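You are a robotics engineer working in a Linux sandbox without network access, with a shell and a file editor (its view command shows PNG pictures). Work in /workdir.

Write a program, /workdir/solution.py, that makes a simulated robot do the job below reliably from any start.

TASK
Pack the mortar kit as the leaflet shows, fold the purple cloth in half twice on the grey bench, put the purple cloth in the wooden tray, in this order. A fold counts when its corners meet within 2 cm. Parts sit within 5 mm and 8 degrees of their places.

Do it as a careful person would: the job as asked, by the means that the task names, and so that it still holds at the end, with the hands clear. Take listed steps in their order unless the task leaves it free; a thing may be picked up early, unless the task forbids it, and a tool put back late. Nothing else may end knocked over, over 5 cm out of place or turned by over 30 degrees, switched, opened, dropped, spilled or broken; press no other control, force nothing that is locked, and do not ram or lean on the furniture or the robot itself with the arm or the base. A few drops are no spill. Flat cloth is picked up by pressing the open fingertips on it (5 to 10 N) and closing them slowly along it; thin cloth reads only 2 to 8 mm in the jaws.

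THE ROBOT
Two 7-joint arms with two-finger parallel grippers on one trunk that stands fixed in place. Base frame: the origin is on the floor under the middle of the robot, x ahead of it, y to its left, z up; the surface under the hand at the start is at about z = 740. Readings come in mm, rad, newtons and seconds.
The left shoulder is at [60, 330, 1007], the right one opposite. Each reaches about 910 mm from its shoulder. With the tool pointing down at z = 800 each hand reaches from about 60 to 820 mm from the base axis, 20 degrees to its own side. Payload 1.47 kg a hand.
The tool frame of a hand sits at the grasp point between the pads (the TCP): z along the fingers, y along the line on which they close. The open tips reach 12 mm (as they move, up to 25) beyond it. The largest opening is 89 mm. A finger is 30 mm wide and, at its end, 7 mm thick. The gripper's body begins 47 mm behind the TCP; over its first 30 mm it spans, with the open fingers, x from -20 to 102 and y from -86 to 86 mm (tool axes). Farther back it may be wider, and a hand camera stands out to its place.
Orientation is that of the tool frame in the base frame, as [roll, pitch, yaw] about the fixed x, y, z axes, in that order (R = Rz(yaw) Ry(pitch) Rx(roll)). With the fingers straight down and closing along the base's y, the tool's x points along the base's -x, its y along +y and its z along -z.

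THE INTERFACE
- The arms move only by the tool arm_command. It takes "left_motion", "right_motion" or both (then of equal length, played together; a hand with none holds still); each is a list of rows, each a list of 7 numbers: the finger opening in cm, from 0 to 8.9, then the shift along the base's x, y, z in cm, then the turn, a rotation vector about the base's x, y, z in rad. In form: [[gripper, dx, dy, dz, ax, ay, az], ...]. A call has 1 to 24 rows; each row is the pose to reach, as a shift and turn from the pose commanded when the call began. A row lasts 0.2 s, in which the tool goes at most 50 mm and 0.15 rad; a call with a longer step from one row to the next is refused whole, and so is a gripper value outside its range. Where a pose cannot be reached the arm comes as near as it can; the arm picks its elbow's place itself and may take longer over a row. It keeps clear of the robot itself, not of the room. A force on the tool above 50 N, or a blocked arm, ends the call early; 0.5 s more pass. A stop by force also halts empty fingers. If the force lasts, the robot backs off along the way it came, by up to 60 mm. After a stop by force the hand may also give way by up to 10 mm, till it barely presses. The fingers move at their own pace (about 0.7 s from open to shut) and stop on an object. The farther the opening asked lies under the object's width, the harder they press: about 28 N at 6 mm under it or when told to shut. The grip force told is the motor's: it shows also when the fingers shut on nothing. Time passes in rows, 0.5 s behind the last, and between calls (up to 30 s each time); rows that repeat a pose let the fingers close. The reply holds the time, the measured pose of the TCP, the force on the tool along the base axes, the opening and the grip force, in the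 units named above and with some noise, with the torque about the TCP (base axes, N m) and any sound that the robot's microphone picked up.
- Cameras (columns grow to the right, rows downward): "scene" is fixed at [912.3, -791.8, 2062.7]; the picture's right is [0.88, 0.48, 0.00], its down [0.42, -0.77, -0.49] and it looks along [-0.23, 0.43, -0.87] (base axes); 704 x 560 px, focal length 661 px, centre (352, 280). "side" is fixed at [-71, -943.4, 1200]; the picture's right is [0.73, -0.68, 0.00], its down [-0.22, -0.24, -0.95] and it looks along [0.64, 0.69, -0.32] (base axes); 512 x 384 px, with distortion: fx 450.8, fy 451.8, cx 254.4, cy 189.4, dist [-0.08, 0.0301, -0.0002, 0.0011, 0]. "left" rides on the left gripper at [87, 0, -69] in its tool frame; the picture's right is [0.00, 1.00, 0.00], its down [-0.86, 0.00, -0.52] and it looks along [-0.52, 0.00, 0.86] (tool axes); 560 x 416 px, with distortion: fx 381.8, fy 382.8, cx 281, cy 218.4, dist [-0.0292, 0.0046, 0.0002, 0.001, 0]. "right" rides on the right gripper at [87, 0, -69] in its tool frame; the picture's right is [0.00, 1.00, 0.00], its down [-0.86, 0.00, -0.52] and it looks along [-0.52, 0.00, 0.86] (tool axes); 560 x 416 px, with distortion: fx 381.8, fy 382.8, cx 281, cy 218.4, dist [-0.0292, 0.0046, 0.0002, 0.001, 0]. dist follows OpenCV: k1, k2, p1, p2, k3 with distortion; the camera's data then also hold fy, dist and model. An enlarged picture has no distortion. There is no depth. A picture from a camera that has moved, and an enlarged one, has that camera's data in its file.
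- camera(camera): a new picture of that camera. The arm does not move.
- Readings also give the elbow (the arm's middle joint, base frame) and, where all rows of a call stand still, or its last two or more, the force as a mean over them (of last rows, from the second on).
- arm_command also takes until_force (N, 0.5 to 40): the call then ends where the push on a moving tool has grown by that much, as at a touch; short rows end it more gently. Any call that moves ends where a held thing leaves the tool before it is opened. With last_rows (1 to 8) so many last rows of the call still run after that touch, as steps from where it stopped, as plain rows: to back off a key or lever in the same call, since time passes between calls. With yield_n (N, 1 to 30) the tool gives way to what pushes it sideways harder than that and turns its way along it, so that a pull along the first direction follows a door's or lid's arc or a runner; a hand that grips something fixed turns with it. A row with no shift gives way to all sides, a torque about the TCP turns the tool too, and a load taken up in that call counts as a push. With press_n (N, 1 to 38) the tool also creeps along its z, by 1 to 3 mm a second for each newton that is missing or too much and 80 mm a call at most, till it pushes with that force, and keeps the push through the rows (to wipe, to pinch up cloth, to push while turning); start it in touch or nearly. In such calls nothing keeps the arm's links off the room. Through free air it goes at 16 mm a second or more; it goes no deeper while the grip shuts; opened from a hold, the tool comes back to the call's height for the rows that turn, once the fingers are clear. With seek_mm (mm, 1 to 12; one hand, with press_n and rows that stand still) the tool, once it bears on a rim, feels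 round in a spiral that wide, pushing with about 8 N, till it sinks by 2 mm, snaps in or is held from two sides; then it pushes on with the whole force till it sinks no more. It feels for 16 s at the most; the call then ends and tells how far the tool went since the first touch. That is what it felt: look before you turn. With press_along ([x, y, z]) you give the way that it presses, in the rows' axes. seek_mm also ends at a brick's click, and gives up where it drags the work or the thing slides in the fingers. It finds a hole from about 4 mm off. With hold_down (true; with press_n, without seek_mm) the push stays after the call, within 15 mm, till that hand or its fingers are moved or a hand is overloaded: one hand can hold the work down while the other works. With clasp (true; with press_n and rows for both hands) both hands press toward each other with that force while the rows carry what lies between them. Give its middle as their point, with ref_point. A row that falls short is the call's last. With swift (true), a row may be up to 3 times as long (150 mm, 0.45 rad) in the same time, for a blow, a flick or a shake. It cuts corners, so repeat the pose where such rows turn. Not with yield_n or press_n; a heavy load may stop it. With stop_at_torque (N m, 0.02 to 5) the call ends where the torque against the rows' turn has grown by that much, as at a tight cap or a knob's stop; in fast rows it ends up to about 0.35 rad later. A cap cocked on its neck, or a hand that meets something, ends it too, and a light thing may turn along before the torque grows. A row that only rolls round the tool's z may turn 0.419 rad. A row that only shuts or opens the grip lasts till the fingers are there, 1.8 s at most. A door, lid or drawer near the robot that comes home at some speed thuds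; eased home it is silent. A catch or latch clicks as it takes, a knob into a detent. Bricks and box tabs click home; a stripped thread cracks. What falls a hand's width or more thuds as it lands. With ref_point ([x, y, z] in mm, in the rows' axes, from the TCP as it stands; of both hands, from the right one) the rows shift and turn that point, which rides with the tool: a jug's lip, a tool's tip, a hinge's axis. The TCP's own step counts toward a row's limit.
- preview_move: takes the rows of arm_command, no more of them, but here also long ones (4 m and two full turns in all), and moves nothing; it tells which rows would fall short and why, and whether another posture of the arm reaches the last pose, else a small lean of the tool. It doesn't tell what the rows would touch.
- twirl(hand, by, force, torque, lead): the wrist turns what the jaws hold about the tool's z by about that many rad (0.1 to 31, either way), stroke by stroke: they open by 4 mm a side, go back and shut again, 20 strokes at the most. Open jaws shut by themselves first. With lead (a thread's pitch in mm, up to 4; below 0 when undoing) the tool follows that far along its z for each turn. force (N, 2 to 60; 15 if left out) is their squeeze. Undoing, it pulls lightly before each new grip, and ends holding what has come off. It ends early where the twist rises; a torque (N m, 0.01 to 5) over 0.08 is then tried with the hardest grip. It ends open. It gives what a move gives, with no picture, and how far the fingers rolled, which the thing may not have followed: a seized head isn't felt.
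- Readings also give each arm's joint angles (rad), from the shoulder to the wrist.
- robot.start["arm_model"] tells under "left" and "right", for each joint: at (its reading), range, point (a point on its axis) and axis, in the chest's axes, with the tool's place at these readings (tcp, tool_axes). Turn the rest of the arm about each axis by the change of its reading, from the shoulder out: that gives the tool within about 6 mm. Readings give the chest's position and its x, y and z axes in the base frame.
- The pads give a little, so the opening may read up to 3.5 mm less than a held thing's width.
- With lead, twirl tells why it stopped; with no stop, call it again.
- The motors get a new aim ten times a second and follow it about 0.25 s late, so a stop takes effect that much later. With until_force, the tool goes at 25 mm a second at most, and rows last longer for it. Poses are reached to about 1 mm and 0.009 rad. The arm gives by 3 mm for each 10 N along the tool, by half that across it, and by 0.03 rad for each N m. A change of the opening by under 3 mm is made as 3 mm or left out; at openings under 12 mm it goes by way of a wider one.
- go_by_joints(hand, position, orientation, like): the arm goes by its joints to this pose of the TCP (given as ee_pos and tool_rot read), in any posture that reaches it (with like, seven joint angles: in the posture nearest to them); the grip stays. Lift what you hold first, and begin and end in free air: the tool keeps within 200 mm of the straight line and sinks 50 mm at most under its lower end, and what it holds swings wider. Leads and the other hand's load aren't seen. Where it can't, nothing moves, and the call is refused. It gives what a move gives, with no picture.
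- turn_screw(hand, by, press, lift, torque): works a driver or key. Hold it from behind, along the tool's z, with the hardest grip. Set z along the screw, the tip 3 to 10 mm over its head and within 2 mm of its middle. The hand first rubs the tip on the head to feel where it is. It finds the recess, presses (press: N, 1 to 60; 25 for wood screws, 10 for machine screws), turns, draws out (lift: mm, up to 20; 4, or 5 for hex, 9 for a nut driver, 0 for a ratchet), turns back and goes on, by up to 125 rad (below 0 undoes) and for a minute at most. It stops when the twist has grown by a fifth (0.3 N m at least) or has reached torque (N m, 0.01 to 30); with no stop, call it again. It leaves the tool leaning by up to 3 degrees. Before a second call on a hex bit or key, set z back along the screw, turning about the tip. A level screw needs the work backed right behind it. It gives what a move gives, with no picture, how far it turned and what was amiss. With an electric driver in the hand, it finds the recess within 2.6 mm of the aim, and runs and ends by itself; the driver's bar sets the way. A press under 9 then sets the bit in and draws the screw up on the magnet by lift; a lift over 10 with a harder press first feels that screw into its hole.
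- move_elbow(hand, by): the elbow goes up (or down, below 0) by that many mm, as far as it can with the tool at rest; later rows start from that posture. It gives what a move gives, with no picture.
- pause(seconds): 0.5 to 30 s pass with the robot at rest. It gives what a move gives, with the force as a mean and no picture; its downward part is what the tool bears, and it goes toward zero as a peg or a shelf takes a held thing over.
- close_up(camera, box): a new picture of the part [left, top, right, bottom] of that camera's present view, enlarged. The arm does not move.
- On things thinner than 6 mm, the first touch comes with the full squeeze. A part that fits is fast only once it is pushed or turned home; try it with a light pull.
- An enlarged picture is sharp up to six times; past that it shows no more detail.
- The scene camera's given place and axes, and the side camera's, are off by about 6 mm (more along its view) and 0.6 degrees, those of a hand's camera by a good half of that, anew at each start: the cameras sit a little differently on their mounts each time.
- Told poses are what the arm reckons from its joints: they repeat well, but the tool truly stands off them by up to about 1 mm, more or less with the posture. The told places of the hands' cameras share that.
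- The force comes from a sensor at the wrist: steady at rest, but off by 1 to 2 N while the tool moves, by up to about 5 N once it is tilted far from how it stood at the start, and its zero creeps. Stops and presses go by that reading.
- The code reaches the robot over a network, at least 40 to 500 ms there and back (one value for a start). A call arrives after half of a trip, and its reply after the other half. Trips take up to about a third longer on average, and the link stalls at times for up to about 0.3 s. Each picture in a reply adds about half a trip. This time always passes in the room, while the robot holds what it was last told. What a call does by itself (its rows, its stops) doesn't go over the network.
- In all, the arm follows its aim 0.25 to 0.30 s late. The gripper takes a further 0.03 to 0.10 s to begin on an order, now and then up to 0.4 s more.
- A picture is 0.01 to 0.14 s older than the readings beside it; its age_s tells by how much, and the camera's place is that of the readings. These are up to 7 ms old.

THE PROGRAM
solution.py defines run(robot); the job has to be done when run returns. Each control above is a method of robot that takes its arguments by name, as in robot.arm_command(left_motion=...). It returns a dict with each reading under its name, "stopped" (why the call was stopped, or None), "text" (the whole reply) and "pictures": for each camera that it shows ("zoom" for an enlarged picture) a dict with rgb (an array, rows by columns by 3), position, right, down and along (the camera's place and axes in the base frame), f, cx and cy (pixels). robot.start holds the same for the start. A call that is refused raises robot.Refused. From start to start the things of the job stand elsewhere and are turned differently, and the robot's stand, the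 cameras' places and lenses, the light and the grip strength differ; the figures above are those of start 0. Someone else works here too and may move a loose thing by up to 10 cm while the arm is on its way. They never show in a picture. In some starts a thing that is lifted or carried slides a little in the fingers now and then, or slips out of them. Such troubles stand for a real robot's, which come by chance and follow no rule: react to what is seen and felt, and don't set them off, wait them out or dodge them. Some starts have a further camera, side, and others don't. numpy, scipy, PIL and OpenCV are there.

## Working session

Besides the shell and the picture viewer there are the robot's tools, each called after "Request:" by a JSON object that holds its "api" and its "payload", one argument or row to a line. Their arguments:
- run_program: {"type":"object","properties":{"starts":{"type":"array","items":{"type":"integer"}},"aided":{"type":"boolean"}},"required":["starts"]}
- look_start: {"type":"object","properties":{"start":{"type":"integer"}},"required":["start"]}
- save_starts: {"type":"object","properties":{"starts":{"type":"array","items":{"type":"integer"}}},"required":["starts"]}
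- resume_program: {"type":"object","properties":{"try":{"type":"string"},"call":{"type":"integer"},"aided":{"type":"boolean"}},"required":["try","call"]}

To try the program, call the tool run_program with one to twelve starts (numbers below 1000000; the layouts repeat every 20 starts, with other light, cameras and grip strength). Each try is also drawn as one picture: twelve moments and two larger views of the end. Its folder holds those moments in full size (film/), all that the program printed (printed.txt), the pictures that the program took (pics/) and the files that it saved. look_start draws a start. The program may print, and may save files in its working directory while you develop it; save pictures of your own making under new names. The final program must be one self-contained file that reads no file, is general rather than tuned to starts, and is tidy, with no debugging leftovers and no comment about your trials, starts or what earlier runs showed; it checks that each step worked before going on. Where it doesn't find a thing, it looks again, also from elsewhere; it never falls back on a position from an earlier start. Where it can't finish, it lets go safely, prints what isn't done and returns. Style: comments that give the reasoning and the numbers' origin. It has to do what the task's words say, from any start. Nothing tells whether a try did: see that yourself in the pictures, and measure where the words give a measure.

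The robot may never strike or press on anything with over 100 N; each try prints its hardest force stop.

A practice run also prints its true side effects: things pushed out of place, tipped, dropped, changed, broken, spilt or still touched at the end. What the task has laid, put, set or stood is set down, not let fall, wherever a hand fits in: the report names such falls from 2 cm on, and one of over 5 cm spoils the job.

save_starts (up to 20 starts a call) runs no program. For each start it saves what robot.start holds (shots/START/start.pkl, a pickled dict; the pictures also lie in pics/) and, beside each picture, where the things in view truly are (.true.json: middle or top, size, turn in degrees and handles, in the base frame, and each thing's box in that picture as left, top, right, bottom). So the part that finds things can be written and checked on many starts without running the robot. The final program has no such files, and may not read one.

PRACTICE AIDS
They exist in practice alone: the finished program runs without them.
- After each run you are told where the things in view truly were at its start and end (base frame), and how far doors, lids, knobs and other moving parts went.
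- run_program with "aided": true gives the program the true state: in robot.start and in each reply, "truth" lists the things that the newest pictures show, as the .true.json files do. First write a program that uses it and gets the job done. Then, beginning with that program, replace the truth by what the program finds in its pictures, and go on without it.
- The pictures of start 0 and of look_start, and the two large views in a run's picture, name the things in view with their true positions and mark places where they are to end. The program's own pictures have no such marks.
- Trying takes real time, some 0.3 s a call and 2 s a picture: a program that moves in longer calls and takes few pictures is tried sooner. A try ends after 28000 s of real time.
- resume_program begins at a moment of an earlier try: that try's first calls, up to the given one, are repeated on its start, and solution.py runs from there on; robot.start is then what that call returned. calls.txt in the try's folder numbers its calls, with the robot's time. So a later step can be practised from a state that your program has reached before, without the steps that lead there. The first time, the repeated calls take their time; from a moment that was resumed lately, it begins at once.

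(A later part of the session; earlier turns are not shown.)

```bash
cd /workdir && cat src/h_kit.py src/j_run.py
```

```text
# ---------------------------------------------------------------------------- packing the kit

Part = namedtuple("Part", "width grip seat rim")
# In the leaflet's order.  width: across the jaws.  grip: the fingertips' place on the part (x, z),
# near its balance and just above where its seat's rim will be.  seat: its place on the board.
# rim: the height of the edge that it has to pass on its way in.
PARTS = {
    "mortar": Part(56, (0, 27), (-66.6, 49.6, 12), BOARD_TOP),
    "sieve": Part(56, (0, 16), (-66.6, 49.6, 43), 57),
    "cover": Part(18, (0, 15), (-66.6, 49.6, 64), 71),
    "pestle": Part(15, (0, 6.5), (37.5, 52.6, 19), BOARD_TOP),
    "brush": Part(19, (25, 6), (8.3, -9.3, 23), BOARD_TOP),
    "scoop": Part(30, (-15, 6), (17.7, -62.3, 23), BOARD_TOP),
}
JAW_ROOM = 16.0     # the jaws open this much wider than the part
SQUEEZE = 10.0      # ordering this much less than its width gives the full 28 N


def overlap(name):
    """How far down the fingers reach on a part: it can sag by so much and still be held."""
    return SHAPES[name].height - PARTS[name].grip[1]


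def grip_on(part):
    """The fingertips' place on a part, and its width there."""
    if part.tipped and not part.shape.period:
        return part.world(part.shape.solids[0].mean(0)) - UP * 8, 2 * part.shape.radius
    (along, height), width = PARTS[part.name].grip, PARTS[part.name].width
    return part.world([along, 0, height]), width


class Packer:
    """Packs the kit with the left hand, on whose side it lies."""

    hand = "left"

    def __init__(self, scene):
        self.scene, self.arms, self.things = scene, scene.arms, scene.things
        self.packed = set()
        self.fallen = set()     # the parts that may have come to lie any way up

    def pack_all(self):
        self.measure_board()
        for name in PARTS:
            self.pack(name)
        self.check_all()

    def check_all(self):
        """Look over the packed kit and see to any part in doubt.  The cover vouches for the stack."""
        views = self.measure_board()
        for name in ("cover", "pestle", "brush", "scoop"):
            part = self.seat(name).refitted(views, 5.0, rise=5.0)
            if part.score < GOOD_FIT or not self.seated(part):
                self.pack(name)
        self.scene.park(self.hand)

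    def pack(self, name):
        """Move a part until it is seen in its place; it may be moved away or slip on the way."""
        self.packed.discard(name)
        for _ in range(10):
            part = self.hover_over(name)
            if self.seated(part):
                self.packed.add(name)
                return
            if self.cramped(part):
                self.drag_clear(part)
            elif self.pick(part):
                (self.set_upright if part.tipped else self.place)(part)
        raise GiveUp(f"the {name} will not go into its place")

    def seat(self, name):
        board = self.things["board"]
        return Thing(name, board.world(PARTS[name].seat), board.yaw)

    def seated(self, part):
        """Well inside the task's 5 mm and 8 degrees.  With one side left on a rim a part stands 2.5 too high."""
        seat, period = self.seat(part.name), part.shape.period
        off = part.place - seat.place
        return (not part.tipped and np.hypot(off[0], off[1]) < 4.2 and -3.5 < off[2] < 1.7
                and (not period or abs(wrap(part.yaw - seat.yaw, 0, period)) < 5))

    def move_board(self, board):
        """Take a new pose of the board; what is packed goes with it."""
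        self.things["board"] = board
        self.things.update({name: self.seat(name) for name in self.packed})

    def measure_board(self):
        """Fit the board from close by and from opposite sides.  Returns the two views.

        The mean of the two fits is its place.  Half their difference is what the camera is still
        off by at this range, as that error turns with the hand.
        """
        camera = self.arms.camera[self.hand]
        for _ in range(3):
            board, views = self.things["board"], []
            for yaw in wrap(board.yaw, -90, 180) + np.array([0.0, 180.0]):
                self.scene.travel(self.hand, pose(at_height(board.place + 15 * heading(yaw), TRAVEL), yaw, 89))
                views.append(self.arms.look(self.hand))
                self.hide_packed(views[-1])
            first, second = (board.refitted([view], 6.0) for view in views)
            error = (first.place - second.place) / 2
            if min(first.score, second.score) > GOOD_FIT and np.linalg.norm(error) < 4:
                self.move_board(Thing("board", first.place - error, (first.yaw + second.yaw) / 2))
                camera.mount[:3] -= views[0].told_axes.T @ error
                for view in views:
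                    view.correct(camera)
                return views
            self.scene.search("board", self.hand)
            self.move_board(self.things["board"])
        raise GiveUp("the board cannot be measured")

    def hide_packed(self, view):
        view.hide([self.things[name].world(solid) for name in self.packed for solid in SHAPES[name].solids])

    def grasp(self, part):
        """The hand's pose for gripping a part, turned so that it keeps clear of the neighbours."""
        tip, width = grip_on(part)
        tip, ahead, opening = tip - UP * tip_short(width), bearing(self.hand, tip), width + JAW_ROOM
        if part.tipped and not part.shape.period:
            # The hand can lean far only with the camera up, so that goes where the part's top points.
            yaw = wrap(azimuth(part.turn.apply(UP)), ahead)
            return pose(tip, np.clip(yaw, ahead - WRIST_RANGE - 10, ahead + WRIST_RANGE + 10), opening)
        if part.shape.period == 0:
            # The camera's side is best turned away from the leaflet and the wall.
            choices = [(yaw, abs(yaw + 90) / 100) for yaw in np.arange(-135.0, 91.0, 15.0)]
        elif part.shape.period == 180:
            choices = [(yaw, abs(yaw - ahead) / 100) for yaw in wrap(part.yaw + np.array([0, 180]), ahead)]
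        else:
            # The camera sees more of a held brush or scoop from its working end.
            choices = [(wrap(part.yaw + 180, ahead), 0), (wrap(part.yaw, ahead), 1)]
        grasps = [(pose(tip, yaw, opening), cost) for yaw, cost in choices if abs(yaw - ahead) < WRIST_RANGE]
        return max(grasps, key=lambda choice: self.room(part, choice[0]) - choice[1])[0]

    def room(self, part, grasp):
        """The gap, up to 10, between the hand at this grasp and the other things."""
        gap, over = box_gaps(grasp[:3], grasp[3], hand_boxes(grasp[6]), self.scene.obstacles(part.name))
        return np.min(gap[over > -2], initial=10.0)

    def hover_over(self, name):
        """Bring the hand over a part and measure it, if it stands upright from the turn of its grip."""
        lost = name in self.fallen
        for _ in range(6):
            if lost:
                self.look_wider(name)
            guess = self.things[name]
            if guess.tipped:
                return guess
            grasp = self.grasp(guess)
            yaws = [grasp[3]]
            if guess.place[2] > BENCH + 4:
                # Its height is unknown, which takes a second line of sight.
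                yaws.insert(0, grasp[3] - 80 * np.sign(grasp[3] - bearing(self.hand, grasp)))
            views = []
            for yaw in yaws:
                above = guess.place + UP * (guess.shape.height + 55) - 8 * heading(yaw)
                self.scene.travel(self.hand, pose(in_reach(self.hand, above), yaw, 89))
                views.append(self.arms.look(self.hand))
            lost = not self.scene.find(name, views, guess.place)
            part = self.things[name]
            sure = np.linalg.norm(part.place - guess.place) < 12 and (len(views) > 1 or part.place[2] == BENCH)
            if sure and not lost:
                return part
        raise GiveUp(f"the {name} cannot be measured")

    def look_wider(self, name):
        """Look for a part from higher up and from three sides, and failing that all over the bench."""
        scene, place, views = self.scene, at_height(self.things[name].middle, BENCH + 20), []
        for yaw in bearing(self.hand, place) + np.array([-120.0, 0.0, 120.0]):
            above = in_reach(self.hand, at_height(place + 60 * heading(yaw), BENCH + 200))
            scene.travel(self.hand, pose(above, yaw, 89))
            views.append(self.arms.look(self.hand))
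        found = scene.find(name, views, place, 200.0)
        if not found or name in self.fallen:
            # More freedom always fits a little better, so it has to beat the upright pose clearly.
            found |= scene.find_fallen(name, views, place, self.things[name].score + 0.06 if found else GOOD_FIT)
            self.fallen.add(name)
            for other in PARTS:
                # In falling it may have pushed its neighbours.
                if other not in {name, *self.packed} and np.linalg.norm(self.things[other].place - place) < 150:
                    scene.find(other, views, self.things[other].place)
        if not found:
            scene.search(name, self.hand)

    def holds(self, part):
        return abs(self.arms.width(self.hand) - grip_on(part)[1]) < 4

    def let_go(self, part):
        self.arms.move(self.hand, opening=grip_on(part)[1] + JAW_ROOM - 4, rows=3)
        self.arms.move(self.hand, by=UP * 35, step=15.0)

    def approach(self, part, goal):
        """Bring the hand to just above a part, straight over a pose."""
        top, turn = max(part.world(part.shape.outer)[:, 2]), abs(goal[3] - self.arms.now(self.hand)[3])
        heights = (top + 40, top + 6) if turn < 20 and not part.tipped else (TRAVEL + 15, top + 6)
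        self.arms.through([{self.hand: np.r_[goal[:2], height, goal[3:]]} for height in heights], step=30.0)

    def pick(self, part):
        """Grip a part.  Returns whether it is in the jaws as planned."""
        arms, hand, grasp = self.arms, self.hand, self.grasp(part)
        self.approach(part, grasp)
        # The last stretch stops at a touch, in case the part has been moved under a finger.
        arms.go({hand: grasp}, step=5.0, until_force=8.0)
        if np.linalg.norm(arms.tip(hand) - grasp[:3]) > 4:
            arms.move(hand, by=UP * 35)
            return False
        arms.go({hand: grasp})
        arms.move(hand, opening=grip_on(part)[1] - SQUEEZE, rows=5)
        if not self.holds(part):
            self.let_go(part)
        return self.holds(part)

    def carry_rows(self, part, offset, goal):
        """Rows that take a held part to a pose as low as the things on the way allow.

        The straight way competes with ways round, as it is safer to pass the stack than to cross it.
        offset: the part's origin in the hand's level axes.
        """
        start, points = self.arms.now(self.hand), self.scene.obstacles(part.name)
        length, half = part.shape.plan[0][:, :2].max(0)
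        boxes = hand_boxes(grip_on(part)[1]) + [(offset[0] - length, offset[0] + length, half, offset[2])]
        lowest = BENCH + 14 - offset[2]
        # A part that is held off its middle pitches as it sags; 5 degrees lower the brush's far end by 7.
        clearance = overlap(part.name) + 2 + abs(offset[0]) / 4
        best = None
        for side in range(0, 360, 45):
            turned = np.r_[in_reach(self.hand, goal[:3] + 110 * heading(side)), goal[3:]]
            rows = np.array(between(start, turned, 20.0) + between(turned, goal, 20.0))
            for row in rows:
                gap, over = box_gaps(row[:3], row[3], boxes, points)
                row[2] = max(lowest, row[2] + np.max(over[gap < 10], initial=-np.inf) + clearance)
            # Rise ahead of an obstacle and sink after it, by at most 15 a row.
            steps = np.abs(np.subtract.outer(np.arange(len(rows)), np.arange(len(rows))))
            rows[:, 2] = (rows[:, 2] - 15 * np.maximum(steps - 1, 0)).max(axis=1)
            cost = (np.square(rows[:, 2] - lowest + 30) * np.linalg.norm(np.diff(
                np.r_[[start], rows][:, :2], axis=0), axis=1)).sum()
            if best is None or cost < best[0]:
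                best = cost, rows
        rows = list(best[1])
        return between(start, np.r_[start[:2], rows[0][2], start[3:]], 15.0) + rows + between(rows[-1], goal)

    def in_hand(self, part, offset, twist, view):
        """The held part's place and turn, or None.  It may have slid along or down the jaws, or pitched."""
        yaw, sag = self.arms.now(self.hand)[3], overlap(part.name) / 2
        along, across = heading(yaw), heading(yaw + 90)

        def posed(q):
            pitch = Rot.from_rotvec(across * q[3] / 50)
            shift = q[0] * along + q[1] * across + q[2] * UP
            return view.tip + shift + pitch.apply(spin(yaw).apply(offset)), pitch * spin(yaw + twist)

        # One view tells a slide from the pose of the grip only roughly, so it has to fit clearly better.
        unmoved = fit(part.shape, [view], posed, [1, 1.5, 0, 0], 0.08)[1]
        q, score = fit(part.shape, [view], lambda q: posed(q - [0, 0, sag, 0]), [9, 1.5, sag + 1, 6], 0.08)
        if score > max(unmoved + 0.07, GOOD_FIT):
            return posed(q * [1, 0, 1, 1] - [0, 0, sag, 0])
        return posed(np.zeros(4)) if unmoved > 0.3 else None

    def carry(self, part, offset, place, yaw):
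        """Bring the held part over a place.  Returns False if it slips out on the way."""
        arms, hand, name = self.arms, self.hand, part.name
        above = place + UP * (overlap(name) + 2) - spin(yaw).apply(offset)
        for _ in range(2):
            why = arms.play({hand: self.carry_rows(part, offset, pose(above, yaw, arms.opening[hand]))})
            if not self.holds(part):
                self.left_under_hand(name)
                return False
            if not why:
                return True
        raise GiveUp(f"the way of the {name} is blocked")

    def left_under_hand(self, name):
        """Note that a part lies somehow, somewhere near the fingers."""
        self.things[name] = Thing(name, at_height(self.arms.tip(self.hand), BENCH), 0.0)
        self.fallen.add(name)

    def place(self, part):
        """Carry the gripped part to its seat and set it down; leaves a guess of where it ends."""
        arms, hand, name, seat = self.arms, self.hand, part.name, self.seat(part.name)
        self.fallen.discard(name)
        first_yaw = arms.now(hand)[3]
        offset = spin(-first_yaw).apply(part.place - arms.tip(hand)) * [1, 0, 1]    # the jaws centre it
        twist = 180 * round((part.yaw - first_yaw) / 180)
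        yaw = wrap(seat.yaw - twist, bearing(hand, seat.place), part.shape.period) if part.shape.period else -90.0
        if not self.carry(part, offset, at_height(seat.place, BENCH + PARTS[name].rim), yaw):
            return
        view = arms.look(hand)
        held = self.in_hand(part, offset, twist, view)
        if held:
            place, turn = held
            view.hide([place + turn.apply(np.concatenate(part.shape.solids))])
            self.hide_packed(view)
            board = self.things["board"].refitted([view], 3.0)
            if board.score > GOOD_FIT:
                self.move_board(board)
                return self.set_down(part, place + turn.apply(UP * 4) - view.tip)
        # The part or the board is not as it should be: put the part back and measure both anew.
        if self.carry(part, offset, part.place, first_yaw):
            arms.touch(hand, overlap(name) + 6)
            self.let_go(part)
        self.measure_board()

    def set_down(self, part, offset):
        """Lower the held part by touch, feeling round for the way in if it meets the rim."""
        arms, hand, spec, seat = self.arms, self.hand, PARTS[part.name], self.seat(part.name)
        yaw = arms.now(hand)[3]
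        home = seat.place + UP * 4 - offset
        on_rim = home[2] + spec.rim - spec.seat[2]
        # The clearance is 1.7 or more each way, so steps of 1.8 cannot miss it.
        for along, across in ((0, 0), (1.8, 0), (-1.8, 0), (0, 1.5), (0, -1.5), (3.6, 0), (-3.6, 0), (0, 0)):
            aim = home + along * heading(yaw) + across * heading(yaw + 90)
            height = max(on_rim + 5, arms.tip(hand)[2])
            arms.through([{hand: arms.target(hand, to=at_height(p, height))} for p in (arms.tip(hand), aim)])
            arms.go({hand: arms.target(hand, to=aim - UP * 4)}, step=2.0, until_force=3.0)
            if arms.tip(hand)[2] < on_rim - 2.5 or not self.holds(part):
                break
        self.let_go(part)
        self.things[part.name] = seat

    # -- parts that have fallen awkwardly

    def cramped(self, part):
        """Whether a part cannot be gripped as it lies: a long one on its side, or any too near a neighbour."""
        if part.shape.period and abs(part.turn.apply([0, 1, 0])[2]) > 0.45:
            return True
        return not self.things["board"].covers(part.middle) and self.room(part, self.grasp(part)) < -2

    def drag_clear(self, part):
        """Press on a part with the shut fingers and slide it to where it has the most room."""
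        arms, hand, rim = self.arms, self.hand, part.world(dotted(part.shape.plan[0], 12.0)[0])
        others = [thing for name, thing in self.things.items() if name != part.name]

        def merit(shift):
            # Halfway counts too, so that it is not pushed through a neighbour.
            gaps = [min(25, *(other.gap(p + share * shift) for other in others for p in rim)) for share in (0.4, 1)]
            ahead = rim[:, 0] + shift[0]
            outside = max(0, self.scene.front - ahead.min(), ahead.max() - self.things["board"].place[0] - 120)
            return sum(gaps) - 2 * outside - np.linalg.norm(shift) / 10

        shift = max((way * heading(side) for side in range(0, 360, 20) for way in (35, 65)), key=merit)
        self.approach(part, pose(part.middle, self.grasp(part)[3], 0))
        if arms.touch(hand, arms.tip(hand)[2] - BENCH - 2):
            start = arms.now(hand)
            arms.play({hand: [start] * 3 + between(start, arms.target(hand, by=shift), 4.0)}, press_n=4.0)
        self.left_under_hand(part.name)

    def set_upright(self, part):
        """Take a gripped, tipped part to the open cloth, the widest free place, and lean the hand to right it."""
        arms, hand = self.arms, self.hand
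        if not self.scene.cloth:
            raise GiveUp(f"there is no known place to right the {part.name}")
        level = spin(-arms.now(hand)[3])
        top, body = level.apply(part.turn.apply(UP)), level.apply(part.world(part.shape.outer) - arms.tip(hand))
        place = in_reach(hand, at_height(self.scene.cloth.centre, BENCH + 10))
        yaw = bearing(hand, place)
        if self.carry(part, np.array([body[:, 0].mean(), 0, body[:, 2].min()]), place, yaw):
            # The gripper's body allows no more lean.  Round parts fall upright from 50 degrees or less.
            arms.move(hand, lean=heading(yaw) * np.clip(np.degrees(np.arctan2(top[0], top[2])), -25, 55))
            arms.touch(hand, arms.tip(hand)[2] - BENCH)
            self.let_go(part)
            self.left_under_hand(part.name)
            arms.move(hand, by=UP * 40, lean=(0, 0))


# ---------------------------------------------------------------------------- the job

def run(robot):
    scene = Scene(Arms(robot))
    packer, folder = Packer(scene), Folder(scene)
    steps = [("finding the things", scene.first_look),
             ("packing the mortar kit", packer.pack_all),
             ("the cloth's first fold", folder.first_fold),
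             ("the cloth's second fold", folder.second_fold),
             ("putting the cloth in the tray", folder.transfer),
             ("the last check of the kit", packer.check_all)]
    try:
        while steps:
            steps[0][1]()
            steps.pop(0)
    except (GiveUp, robot.Refused) as reason:
        print(f"Stopped: {reason}.")
    finally:
        print("Not done: " + "; ".join(text for text, _ in steps) + "." if steps else "The job is done.")
        scene.let_go()
```

```bash
cd /workdir && cat src/i_cloth.py
```

```text
# ---------------------------------------------------------------------------- folding the cloth

BOTH = {"left": 1, "right": -1}     # on which side of the cloth each hand works
FLAT_PINCH = 54.0       # opening for gathering flat cloth; wider leaves a ridge, narrower slips
EDGE_PINCH = 46.0       # opening for pushing an edge up against the other finger
GRIP_LINE = 64.0        # the strip is held this far from its open side, just short of its middle
FLAP_END = 40.0         # the pinched hem unrolls to 44; the way into the tray takes the extra 4 back
FLAP_ARC = 160.0        # a little under the flap's length, so that it lifts without pulling
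NEAREST_STRIP = 480.0   # with the strip's open side nearer than this the wrists meet the trunk
TRAY_FLOOR = BENCH + 5


class Mishap(Exception):
    """A move with the cloth has to be broken off."""


class Folder:
    """Folds the cloth and takes it to the tray.

    First fold: both hands pinch up the long middle line, so that the halves hang alike, and lay
    them down as a strip.  Second fold: the right hand turns the strip's right end, the flap, over
    onto its left end.  Then it nips the round side of the packet and draws it into the tray, the
    corners trailing.  Each step is repeated from a fresh look until the cloth is seen as it should be.
    """

    def __init__(self, scene):
        self.scene, self.arms, self.things = scene, scene.arms, scene.things
        self.depth = self.length = None     # the open cloth's sides
        self.hem_raised = False             # whether the flap has been pinched in vain
        self.doubted = np.zeros(3)          # where the cloth was measured before it last seemed moved

    def first_fold(self):
        for _ in range(5):
            cloth = self.see_ends()
            if self.depth is None:
                self.depth, self.length = cloth.depth, cloth.length
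            if self.is_strip(cloth):
                return
            if cloth.depth < 0.75 * self.depth or cloth.length < 0.9 * self.length:
                break
            self.attempt(self.lift_and_lay, cloth)
        raise GiveUp("the cloth does not come to lie in even halves")

    def second_fold(self):
        self.scene.park("left")
        self.arms.settle("right", mirrored("right", 450, 200, BENCH + 200), 0.0)
        for _ in range(5):
            cloth = self.see_folded()
            # A flap that is short here, even on its near side, slides further back on the way to the tray.
            if self.is_packet(cloth) and self.even_up({18: 9.0, 90: 10.5}):
                return
            if not self.is_strip(cloth):
                break
            self.attempt(self.turn_over, cloth)
        raise GiveUp("the corners do not meet in the second fold")

    def transfer(self):
        for _ in range(5):
            self.see_tray()
            packet, tray = self.see_folded(), self.things["tray"]
            if not self.is_packet(packet):
                break
            if all(tray.covers(corner, -2.0) for corner in packet.corners) and self.even_up({18: 13.0}):
                return
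            if any(tray.covers(corner, 30.0) for corner in packet.corners):
                break
            self.attempt(self.draw_into_tray, packet)
        raise GiveUp("the cloth does not come to lie folded inside the tray")

    def attempt(self, move, cloth):
        try:
            move(cloth)
        except Mishap:
            self.scene.let_go()

    def check(self, why, *holding):
        """Break off if an arm has run into something, or if one of these hands has lost the cloth."""
        collided = why and "fell short" not in why and "left the tool" not in why
        if collided or not all(self.arms.grips(hand) for hand in holding):
            raise Mishap

    def check_unmoved(self, cloth, *hands):
        """Break off if the cloth seems moved, unless a new measure has already shown that to be false."""
        if np.linalg.norm(cloth.centre - self.doubted) < 4:
            return
        if any(cloth.has_moved(self.arms.look(hand)) for hand in hands):
            self.doubted = cloth.centre
            raise Mishap

    # -- looking

    def floor(self, p):
        return TRAY_FLOOR if self.things["tray"].covers(p) else BENCH

    def see(self, stations):
        """Find the cloth from poses that depend on where it lies; stations(cloth) gives hand -> pose."""
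        for attempt in range(4):
            guess = self.scene.cloth
            if guess:
                goals = {hand: np.r_[in_reach(hand, p[:3]), p[3:]] for hand, p in stations(guess).items()}
                for hand in goals:
                    self.scene.rise(hand)
                self.arms.go(goals)
                views = [self.arms.look(hand) for hand in goals]
                self.scene.cloth = cloth = find_cloth(views, self.floor(guess.centre) + 2, guess.yaw)
                if cloth and cloth.whole and np.linalg.norm(cloth.centre - guess.centre) < 25:
                    return cloth
            if not self.scene.cloth or attempt:
                self.scene.park("left")
                self.scene.cloth = find_cloth(self.scene.survey("right", attempt))
        raise GiveUp("the cloth cannot be seen as a whole")

    def see_ends(self):
        """Each hand looks at the end that it would grip."""
        for hand, side in BOTH.items():
            self.scene.rise(hand, BENCH + 200)
            self.arms.settle(hand, mirrored(hand, 450, 330, BENCH + 200), -90.0 * side)
        return self.see(lambda cloth: {
            hand: pose(at_height(cloth.centre + side * cloth.left * (cloth.length / 2 - 15), BENCH + 200),
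                       cloth.yaw - 90 * side, 89) for hand, side in BOTH.items()})

    def see_folded(self):
        """The right hand's camera looks straight down on the folded cloth's open side."""
        return self.see(lambda cloth: {"right": pose(at_height(
            cloth.centre + cloth.ahead * (cloth.depth / 2 - 35), BENCH + 70 + cloth.length / 2), cloth.yaw, 89)})

    def see_tray(self):
        """Make sure of where the tray stands, from the same side as the way into it is worked."""
        tray, yaw = self.things["tray"], azimuth(self.tray_axis()) + 90
        above = in_reach("right", at_height(tray.place + 60 * heading(yaw), BENCH + 240))
        self.scene.travel("right", pose(above, yaw, 89))
        if not self.scene.find("tray", [self.arms.look("right")], tray.place):
            self.scene.search("tray", "right")

    def is_strip(self, cloth):
        """Corners that miss each other by 2 cm make the strip deeper or longer by 1 cm or more."""
        return (abs(cloth.depth - self.depth / 2) < 10 and abs(cloth.length - self.length) < 16
                and cloth.square > 0.85)

    def is_packet(self, cloth):
        """The layers fan out at the round side, which adds up to 1 cm to the depth."""
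        return (abs(cloth.depth - self.depth / 2) < 20 and abs(cloth.length - self.length / 2) < 16
                and cloth.square > 0.82)

    # -- the first fold

    def pinch(self, cloth, poses, shift, force):
        """Press the open fingertips on the cloth and close them slowly, the hands moving by shift."""
        arms, paths = self.arms, {}
        for height in (75, 12):
            self.check(arms.go({hand: np.r_[p[:2], BENCH + height - tip_short(p[6]), p[3:]]
                                for hand, p in poses.items()}))
        self.check_unmoved(cloth, *poses)
        for hand in poses:
            arms.touch(hand)
            start = arms.now(hand)
            end = arms.target(hand, by=shift, opening=0)
            rows = np.r_[[start] * 3, np.linspace(start, end, 7 if np.any(shift) else 11), [end] * 3]
            rows[:, 2] += tip_short(start[6]) - tip_short(rows[:, 6])
            paths[hand] = rows
        self.check(arms.play(paths, press_n=force), *poses)

    def strip_place(self, cloth):
        """Where the middle of the strip's open side is to lie.

        The strip and the fingers that work round it must keep off board and tray, and all must be
        in reach.  Within that, it is best in line with the tray and near where the cloth lies.
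        """
        half, width, tray = self.length / 2, self.depth / 2, self.things["tray"]
        room = np.concatenate([dotted(contour(profile, 0), 12.0)[0] for profile in (
            [(-width - 45, half + 6), (45, half + 6)], [(-GRIP_LINE - 15, half + 36), (-GRIP_LINE + 15, half + 36)])])
        nearest = max(self.scene.front + width + 20, NEAREST_STRIP)
        places = Grid((nearest, cloth.centre[1] - 90), (nearest + 200, cloth.centre[1] + 90), 5.0)
        places = places.points(BENCH).reshape(-1, 3)
        entry = tray.place - 200 * self.tray_axis()
        cost = np.abs(places[:, 0] - GRIP_LINE - min(entry[0], 520)) + 0.3 * np.abs(places[:, 1] - cloth.centre[1])
        for thing in (self.things["board"], tray):
            own = thing.own((places[:, None] + room).reshape(-1, 3))[:, :2]
            gap = (np.abs(own) - thing.shape.plan[0][:, :2].max(0)).max(1).reshape(len(places), -1).min(1)
            cost += 30 * np.maximum(10 - gap, 0)
        for hand, far in (("right", (-14, half, 0)), ("left", (-GRIP_LINE, 80, 0))):
            cost += 30 * np.maximum(np.linalg.norm((places + far - SHOULDER[hand])[:, :2], axis=1) - REACH + 10, 0)
        return places[cost.argmin()]

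    def lift_and_lay(self, cloth):
        arms, ahead, poses = self.arms, heading(0), {}
        for (hand, side), corners in zip(BOTH.items(), (cloth.corners[2:], cloth.corners[:2])):
            # The fingers take in the hem, unless the tray or the board stands right beside it.
            for inside in (11, 17, 23, 29):
                grip = corners.mean(0) - side * cloth.left * inside
                if not any(self.things[name].covers(grip, 22.0) for name in ("tray", "board")):
                    break
            poses[hand] = pose(grip, cloth.yaw - 90 * side, FLAT_PINCH)
        goal = self.strip_place(cloth)
        self.pinch(cloth, poses, np.zeros(3), 8.0)
        grips = [arms.tip(hand) for hand in BOTH]
        middle, yaw = np.mean(grips, axis=0), azimuth(grips[0] - grips[1]) - 90
        # The cloth does not stretch: 2 mm of slack a side keeps it from being pulled out of the jaws.
        half = np.linalg.norm(grips[0] - grips[1]) / 2 - 2
        hang = self.depth / 2 - FLAT_PINCH / 2
        end = goal - ahead * (hang + 2)

        def both(p, height, yaw=0.0, lean=0.0, opening=0.0):
            return {hand: pose(at_height(p, BENCH + height) + side * half * heading(yaw + 90),
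                               yaw - 90 * side, opening, (lean, 0)) for hand, side in BOTH.items()}

        # Up till it hangs clear of board and tray, over, and down toward the robot so that it trails.
        self.check(arms.through([both(middle, hang + 40, yaw), both(end + ahead * 180, hang + 40)], 18.0), *BOTH)
        self.check(arms.go(both(end + ahead * 180, hang + 40), rows=3), *BOTH)
        self.check(arms.go(both(end + ahead * 86, hang - 20, lean=6), rows=10), *BOTH)
        self.scene.cloth = Outline(goal - ahead * self.depth / 4, 0.0, self.depth / 2, self.length)
        self.check(arms.go(both(end, 16, lean=20), rows=14))
        arms.go(both(end, 16, lean=20, opening=24), rows=4)
        # Drawing the open fingers on toward the robot smooths the crease out.
        self.check(arms.go(both(end - ahead * 47, 31, lean=20, opening=24), step=12.0))
        arms.go(both(end - ahead * 47, 115, opening=24))

    # -- the second fold

    def turn_over(self, strip):
        arms, hand, corner = self.arms, "right", strip.corners[2]
        start, end = strip.corners[1:3] - strip.ahead * GRIP_LINE
        # The outer finger starts just off the edge and pushes it up against the inner one, which stays.
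        self.pinch(strip, {hand: pose(start + strip.left * (EDGE_PINCH / 2 - 5), strip.yaw, EDGE_PINCH)},
                   strip.left * EDGE_PINCH / 2, 14.0 if self.hem_raised else 10.0)
        if arms.width(hand) < 4.2 and not self.hem_raised:
            # Two layers, each doubled, read over 5.  A harder press gets the outer finger down to
            # the lower one; the raised hem then stands undoubled in the jaws and reads thin again.
            self.hem_raised = True
            arms.move(hand, by=UP * 3 - strip.left * 13, opening=26, rows=4)
            raise Mishap
        # A triangular way keeps the cloth slack, so that the lower half is hardly dragged along.
        start, end = arms.tip(hand), at_height(end - strip.left * (FLAP_END + 4), BENCH + 18)
        share = np.linspace(0, 1, 25)[1:, None]
        way = start + share * (end - start) + FLAP_ARC * UP * np.maximum(1 - np.hypot(2 * share - 1, 0.06), 0)
        self.check(arms.play({hand: [pose(p, strip.yaw, 0) for p in way]}), hand)
        # The lower corner still shows, and the flap follows it if it has been dragged.
        lower = find_cloth([arms.look(hand)], BENCH + 3, strip.yaw)
        if lower:
            found = lower.points[(lower.points @ (strip.ahead + strip.left)).argmax()]
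            corner = found if np.linalg.norm(found - corner) < 30 else corner
        release = corner - strip.ahead * (GRIP_LINE + 1) - strip.left * FLAP_END
        self.scene.cloth = Outline(strip.centre + strip.left * self.length / 4, strip.yaw, strip.depth, self.length / 2)
        self.check(arms.move(hand, to=at_height(release, BENCH + 15), rows=2))
        arms.move(hand, opening=26, rows=4)
        self.check(arms.move(hand, by=strip.left * 45, step=10.0))
        arms.move(hand, by=UP * 45)
        self.press_hem(at_height(corner, BENCH + 2), strip)

    def press_hem(self, corner, cloth):
        """The pinch leaves the hem bent up; stroke it flat with the shut fingers, a finger's width at a time."""
        arms, hand = self.arms, "right"
        for back in (14, 48, 82):
            spot = corner - cloth.ahead * back
            way = [pose(at_height(spot - cloth.left * inside, corner[2] + height), cloth.yaw, 0)
                   for inside, height in ((36, 38), (36, 12), (8, 7))]
            self.check(arms.play({hand: between(arms.now(hand), way[0], rows=3) + between(*way[:2], rows=2)
                                  + between(*way[1:], rows=4)}))
            arms.play({hand: [arms.now(hand)] * 4}, press_n=6.0)
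            arms.move(hand, by=UP * 30)

    def even_up(self, allowed):
        """Draw the flap out where it ends too short.  Returns whether the corners meet.

        allowed: distance from the open side -> how far the lower layers may show there.
        """
        for strokes_left in (2, 1, 0):
            packet = self.scene.cloth
            above = at_height(packet.corners[2] - packet.ahead * 60 - packet.left * 15, BENCH + 110)
            self.arms.go({"right": pose(above, packet.yaw, 89)})
            view = self.arms.look("right")
            short = [back for back in allowed if np.ptp(packet.hem_ends(view, back)) > allowed[back]]
            if not short or not strokes_left:
                # The top corner stands about 10 above the others, which leaves 17 of the task's 2 cm.
                # The wavy band spans about 56; more shows of it where a layer lies askew or too far.
                return np.ptp(packet.hem_ends(view, 18)) < 17 and packet.band_span() < 76
            self.draw_flap(packet, view, max(short[0], 50))
            self.see_folded()

    def draw_flap(self, packet, view, back):
        """One finger pins the lower layers just outside the flap; the other slides the flap up to it."""
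        arms, hand, opening, floor = self.arms, "right", 28.0, self.floor(packet.centre)
        flap, longest = packet.hem_ends(view, back)
        stroke = np.clip(longest - flap - 3, 8, 14)     # more would pinch the flap up
        spot = packet.corners[2] - packet.ahead * back + packet.left * (flap + 4 - opening / 2)
        arms.go({hand: pose(at_height(spot, floor + 35), packet.yaw, opening)}, rows=4)
        arms.touch(hand, 40.0)
        if arms.tip(hand)[2] < floor + 10:      # else a finger has met the tray's rim
            start, end = arms.now(hand), arms.target(hand, by=packet.left * stroke / 2, opening=opening - stroke)
            arms.play({hand: [start] * 3 + between(start, end, rows=4) + [end] * 2}, press_n=3.0)
            # The outer finger gives way, so that the hem is not wedged in and lifted.
            arms.move(hand, by=UP * 4 + packet.left * 5, opening=opening - stroke + 10, rows=3)
        arms.move(hand, by=UP * 40, step=10.0)

    # -- into the tray

    def tray_axis(self):
        """The way into the tray: across its longer sides, away from the cloth."""
        return heading(wrap(self.things["tray"].yaw + 90, -90, 180))

    def nip(self, packet):
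        """Hold the packet down with the left hand and take its round side in the right one.

        Pinching from above misses the lowest layer, so the hand leans over till one finger lies on
        the bench, and that finger pushes the fold in between the jaws.  The lean is nearly the most
        that keeps the gripper's body off the bench.
        """
        arms, left, lean = self.arms, packet.left, 52.0
        nose = at_height(packet.edge(packet.corners[2] - packet.ahead * 62, -left), BENCH)
        fingers = left * np.sin(np.radians(lean)) - UP * np.cos(np.radians(lean))
        closing = np.cross(fingers, packet.ahead)
        closing *= np.sign(closing[2])

        def lower_finger_at(inside, height, opening):
            gap = max(opening, 7.0)
            tip = nose + left * inside + UP * (height + 7 * closing[2]) + closing * gap / 2 + fingers * tip_short(gap)
            return pose(tip, packet.yaw, opening, left * lean)

        def holder_at(inside, height):
            return pose(nose + left * inside + UP * height, packet.yaw, 0, -left * 20)

        self.check(arms.go({"right": lower_finger_at(-10, 60, 24)}))
        self.check_unmoved(packet, "right")
        self.check(arms.go({"left": holder_at(140, 110)}))
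        self.check(arms.go({"left": holder_at(80, 16), "right": lower_finger_at(-10, 7, 24)}))
        arms.touch("left", force=8.0)
        arms.touch("right", force=2.0)
        bench = arms.tip("right")[2] - lower_finger_at(-10, 0, 24)[2]
        self.check(arms.go({"right": lower_finger_at(14, bench, 24)}, rows=5))
        shut = lower_finger_at(18, bench + 3, 0)
        why = arms.play({"right": between(arms.now("right"), shut, rows=5) + [shut] * 3})
        arms.go({"left": holder_at(110, 60)})
        self.scene.park("left")
        self.check(why, "right")

    def draw_into_tray(self, packet):
        """Draw the packet along the bench and over the rim.  Its layers would part if it hung freely."""
        arms, hand = self.arms, "right"
        self.nip(packet)
        start, tray, axis = arms.now(hand), self.things["tray"], self.tray_axis()
        first, last = at_height(start, BENCH), tray.place - axis * 150
        pull = np.linalg.norm(last - first) / 3
        rows = []
        for t in np.linspace(0, 1, 15)[1:]:
            # A cubic curve leaves along the packet and arrives along the tray's axis.
            p = ((1 - t) ** 2 * ((1 + 2 * t) * first - 3 * t * pull * packet.left)
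                 + t ** 2 * ((3 - 2 * t) * last - 3 * (1 - t) * pull * axis))
            yaw = packet.yaw + t * (azimuth(axis) + 90 - packet.yaw)
            height = np.interp(t, [0, 0.6], [start[2], BENCH + 60])
            rows.append(pose(at_height(p, height), yaw, 0, heading(yaw + 90) * (52 - 27 * t)))
        self.check(arms.play({hand: rows}), hand)
        self.scene.cloth = Outline(tray.place, azimuth(axis) + 90, packet.depth, packet.length)
        # The hand ends as near the far wall as its opening fingers allow, which brings the corners in.
        self.check(arms.move(hand, to=tray.place + axis * 52 + UP * 50, step=14.0))
        self.check(arms.move(hand, to=tray.place + axis * 72 + UP * 19, step=10.0))
        arms.move(hand, by=UP * 4, opening=24, rows=4)
        arms.move(hand, by=axis * 16 + UP * 30, step=8.0)
        arms.move(hand, by=UP * 80)
```

```bash
cd /workdir && cat dev/hooks.py dev/drop.py; cat dev/chooks.py | head -60; tail -30 runs/084_start180/log.txt; tail -12 runs/084_start180/calls.txt | cut -c1-250
```

```text
# ---- development hooks (never in the final program)
import pickle,time
def log(*a):
    with open('log.txt','a') as f: print(*[np.round(x,1).tolist() if isinstance(x,np.ndarray) else round(x,2) if isinstance(x,float) else x for x in a],file=f)
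SHOTS=[0]; TRUTH={}
def look_saved(self,hand,tag=''):
    r=self.robot.camera(camera=hand); p=r['pictures'][hand]; T={t['name']:t for t in r.get('truth',[])}; TRUTH.update(T)
    import inspect; tag=tag or inspect.stack()[1].function
    name=f'v{SHOTS[0]:03d}_{tag}'; SHOTS[0]+=1
    cv2.imwrite(name+'.png',np.asarray(p['rgb'])[:,:,::-1])
    pickle.dump(dict(pic={k:v for k,v in p.items() if k!='rgb'},hand=hand,mount=self.camera[hand].mount,white=self.camera[hand].white,tip=self.tip(hand),rot=self.rotation(hand).as_quat(),width=self.width(hand),truth=T,t=self.state['t']),open(name+'.pkl','wb'))
    v=View(p,self.camera[hand],self.tip(hand),self.rotation(hand),self.width(hand)); v.name=name; return v
Arms.look=look_saved
_play=Arms.play
def play_logged(self,paths,**o):
    why=_play(self,paths,**o)
    if why and 'as much as was asked' not in why: log('STOP',self.state['t'],why[:100],*[(h,self.tip(h).round().tolist(),np.round(paths[h][-1][:4]).tolist(),np.round(self.state[h+'_joint angles'],1).tolist()) for h in paths])
    return why
Arms.play=play_logged
NAMES=dict(mortar='brass mortar',sieve='cup sieve',cover='knobbed cover',pestle='brass pestle',brush='small brush',scoop='powder scoop',board='kit board',tray='wooden tray')
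def err(t):
    T=TRUTH.get(NAMES[t.name])
    if not T: return t.name,t.place,t.yaw,t.score
    return t.name,'err',t.place-at_height(T['centre'],T['foot_top_z'][0]),float(wrap(t.yaw-T['yaw'],0,t.shape.period if t.name!='tray' else 90)) if t.shape.period else 0,'z',T['foot_top_z'][0],'tilt',T['tilt'],'score',t.score
def traced(cls,name,show=lambda self,r,*a:()):
    f=getattr(cls,name)
    def g(self,*a,**k):
        r=f(self,*a,**k); log(round(self.arms.state['t']),name,*show(self,r,*a)); return r
    setattr(cls,name,g)
traced(Scene,'find',lambda s,r,n,*a:err(s.things[n]) if r else (n,'NOT FOUND'))
traced(Packer,'measure_board',lambda s,r:(*err(s.things['board']),s.arms.camera['left'].mount[:3]))
traced(Packer,'pick',lambda s,r,p:(p.name,r,s.arms.now('left')[3],s.arms.width('left')))
traced(Packer,'in_hand',lambda s,r,p,o,tw,v:('slide',spin(-s.arms.now('left')[3]).apply(r[0]-v.tip)-o,*err(Thing(p.name,r[0],azimuth(r[1].apply([1,0,0]))))) if r else ('NONE',*err(p)))
traced(Packer,'move_board',lambda s,r,b:err(b))
traced(Packer,'seated',lambda s,r,p:(r,p.place-s.seat(p.name).place) if p.place[2]>741 else ())
_go=Arms.go
def go_logged(self,goals,*a,**k):
    r=_go(self,goals,*a,**k)
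    if k.get('until_force'): log('   touch',*[self.tip(h) for h in goals],bool(r))
    return r
Arms.go=go_logged
# ---- practice only: let each part go once near the board
import random
_rows=Packer.carry_rows
DROPPED=set(); RNG=random.Random()
def rows_dropping(self,part,offset,goal):
    rows=_rows(self,part,offset,goal)
    if part.name in DROPPED: return rows
    DROPPED.add(part.name)
    board=self.things['board']
    mid=[r[:3]+spin(r[3]).apply(offset) for r in rows]
    near=[i for i,p in enumerate(mid) if board.covers(p,0.3*part.shape.radius) and np.linalg.norm(p[:2]-mid[-1][:2])>8]
    if not near: return rows
    i=RNG.choice(near)
    rows=[r.copy() for r in rows[:i+3]]
    for r in rows[i:]: r[6]=grip_on(part)[1]+7
    log('DROP',part.name,'at',board.own(mid[i]))
    return rows
Packer.carry_rows=rows_dropping
_wider=Packer.look_wider
def wider_logged(self,name):
    try: _wider(self,name)
    finally:
        T=TRUTH.get(NAMES[name]); b=self.things['board']
        log('LIES',name,b.own(np.array(T['centre'],float)),'tilt',T['tilt'],'foot',T['foot_top_z'][0]-740,'shot',SHOTS[0])
Packer.look_wider=wider_logged
def run(robot):
    RNG.seed(str(robot.start['left_ee_pos'])+str(np.asarray(robot.start['pictures']['left']['rgb']).sum()))
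    scene=Scene(Arms(robot)); packer=Packer(scene)
    scene.first_look(); packer.measure_board()
    out=[]
    for name in PARTS:
        try: packer.pack(name); out.append(name+' ok')
        except (GiveUp,robot.Refused) as e:
            out.append(str(e)); scene.let_go()
            T=TRUTH.get(NAMES[name]); scene.things[name]=Thing(name,at_height(T['centre'],T['foot_top_z'][0]+14),T['yaw'])
            if name in ('mortar','sieve'):
                for later in ('sieve','cover'): DROPPED.add(later); PARTS_SKIP.add(later)
    log('RESULT',out); scene.let_go()
PARTS_SKIP=set()
_pack=Packer.pack
Packer.pack=lambda self,name: None if name in PARTS_SKIP else _pack(self,name)

def _tilt(t): return round(float(np.degrees(np.arccos(np.clip(t.turn.apply(UP)[2],-1,1)))))
traced(Scene,'find_fallen',lambda s,r,n,v,a,l:(n,r,'least',l,'d',s.things[n].middle-TRUTH[NAMES[n]]['centre'],'tilt',_tilt(s.things[n]),TRUTH[NAMES[n]]['tilt'],s.things[n].score))
traced(Packer,'drag_clear',lambda s,r,p:(p.name,s.arms.tip('left')-p.middle))
traced(Packer,'set_upright',lambda s,r,p:(p.name,_tilt(p)))
def spread(C): return round(max(np.linalg.norm(a-b) for a in C for b in C))
def cloth_truth(yaw):
    C=np.array(TRUTH['purple cloth']['own_corners']); return C,spin(-yaw).apply(C[:3]-C[3]).round().astype(int).tolist()
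def show_see(s,r,*a):
    o=['seen',r.centre[:2],'yaw',r.yaw,'size',round(r.depth),round(r.length),'sq',float(r.square)]
    if 'purple cloth' not in TRUTH: return o
    C,rel=cloth_truth(r.yaw)
    if r.depth>200: return o+['err',(r.corners-C)[:,:2].round().astype(int).tolist()]
    if r.length>270: return o+['gaps',(C[1]-C[0]).astype(int).tolist(),(C[2]-C[3]).astype(int).tolist(),'err',(r.corners[1:3]-[(C[0]+C[1])/2,(C[2]+C[3])/2])[:,:2].round().astype(int).tolist()]
    return o+['SPREAD',spread(C),rel,'err',spin(-r.yaw).apply(r.corners[2]-C.mean(0))[:2],'nose',float((r.edge(r.corners[2]-r.ahead*62,-r.left)-C.mean(0))@r.left)]
traced(Folder,'see',show_see)
traced(Folder,'pinch',lambda s,r,c,p,*a:([s.arms.width(h) for h in p],))
traced(Folder,'nip',lambda s,r,*a:(s.arms.width('right'),np.array(s.arms.state['right_joint angles'])))
traced(Folder,'strip_place',lambda s,r,c:(r[:2],'from',c.centre[:2],'front',s.scene.front))
traced(Folder,'even_up',lambda s,r,*a:(r,))
traced(Packer,'check_all',lambda s,r:())
traced(Scene,'let_go',lambda s,r:())
_hm=Cloth.has_moved
def hm(self,view):
    rgb,seen=view.chart(CLOTH_GRID,self.centre[2]); d=(purple(*tint(rgb))!=self.ground)&seen&self.seen
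    r=_hm(self,view); log('   has_moved',bool(r),float(ndimage.distance_transform_edt(d).max())); return r
Cloth.has_moved=hm
_bs=Cloth.band_span
def bs(self):
    r=_bs(self); log("   band",float(r)); return r
Cloth.band_span=bs
_he=Cloth.hem_ends
def he(self,view,back):
    r=_he(self,view,back); log('   hem_ends',back,'exposure',float(r[1]-r[0])); return r
Cloth.hem_ends=he
_play2=Arms.play
def play_slow(self,paths,**o):
    t=self.state['t']; j={h:np.round(self.state[h+'_joint angles'],2).tolist() for h in paths}; r=_play2(self,paths,**o); n=max(map(len,paths.values()))
    if not o and self.state['t']-t>0.35*n+3.5: log('SLOW',round(t),round(self.state['t']-t,1),n,j,[np.round(self.state[h+'_joint angles'],2).tolist() for h in paths])
    return r
Arms.play=play_slow
traced(Folder,'draw_flap',lambda s,r,p,v,b:(b,))
   touch [688.9, 140.7, 766.6] True
615 find pestle err [-1.3, 0.1, -1.0] 0.22 z 759.0 tilt 0 score 0.72
615 seated True [0.4, 1.1, -1.0]
624 find brush err [-1.2, 1.0, 0.0] 0.07 z 740.0 tilt 0 score 0.57
624 seated
   touch [371.6, 60.0, 746.4] False
631 pick brush True 87.07 18.9
DROP brush at [87.3, -104.3, 45.2]
646 find brush err [-1.8, 0.9, 4.0] 1.38 z 736.0 tilt 18 score 0.43
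LIES brush [98.5, -116.3, 13.0] tilt 18 foot -4.0 shot 122
653 find brush err [-0.2, -1.2, 4.0] 0.2 z 736.0 tilt 18 score 0.4
653 seated
   touch [518.4, 53.7, 746.0] False
661 pick brush True 86.2 18.9
665 in_hand slide [2.3, 0.0, 3.3] brush err [-0.5, 0.8, 3.5] -0.32 z 778.0 tilt 6 score 1.0
665 move_board board err [0.4, 0.0, 0.0] 0.03 z 740.0 tilt 0 score 0.43
   touch [627.7, 143.8, 769.4] True
   touch [628.2, 144.9, 769.3] True
   touch [627.9, 142.0, 769.0] True
   touch [626.5, 142.9, 769.2] True
   touch [629.7, 142.8, 774.0] True
   touch [627.3, 146.9, 769.3] True
   touch [627.9, 139.9, 769.6] True
   touch [627.9, 142.9, 769.3] True
708 find brush err [-1.1, 0.8, -1.3] -0.17 z 763.0 tilt 0 score 0.63
708 seated True [-0.2, 0.1, -1.3]
STOP 713.8 fell short ('left', [436.0, -112.0, 855.0], [368.0, -210.0, 812.0, 56.0], [3.1, -1.2, -1.6, 1.6, -1.2, 1.6, 2.6])
714 find scoop err [-0.4, 3.3, 0.0] -0.24 z 740.0 tilt 0 score 0.55
714 seated
STOP 716.3 fell short ('left', [435.0, -113.0, 854.0], [382.0, -189.0, 763.0, 56.0], [3.1, -1.2, -1.6, 1.6, -1.2, 1.5, 2.6])
318 696.7 s arm_command
319 697.7 s arm_command
320 699.2 s arm_command
321 700.6 s arm_command
322 704.1 s arm_command
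323 704.4 s camera
324 707.8 s arm_command
325 708.1 s camera
326 713.8 s arm_command
327 714.0 s camera
328 716.3 s arm_command
329 717.9 s arm_command
```

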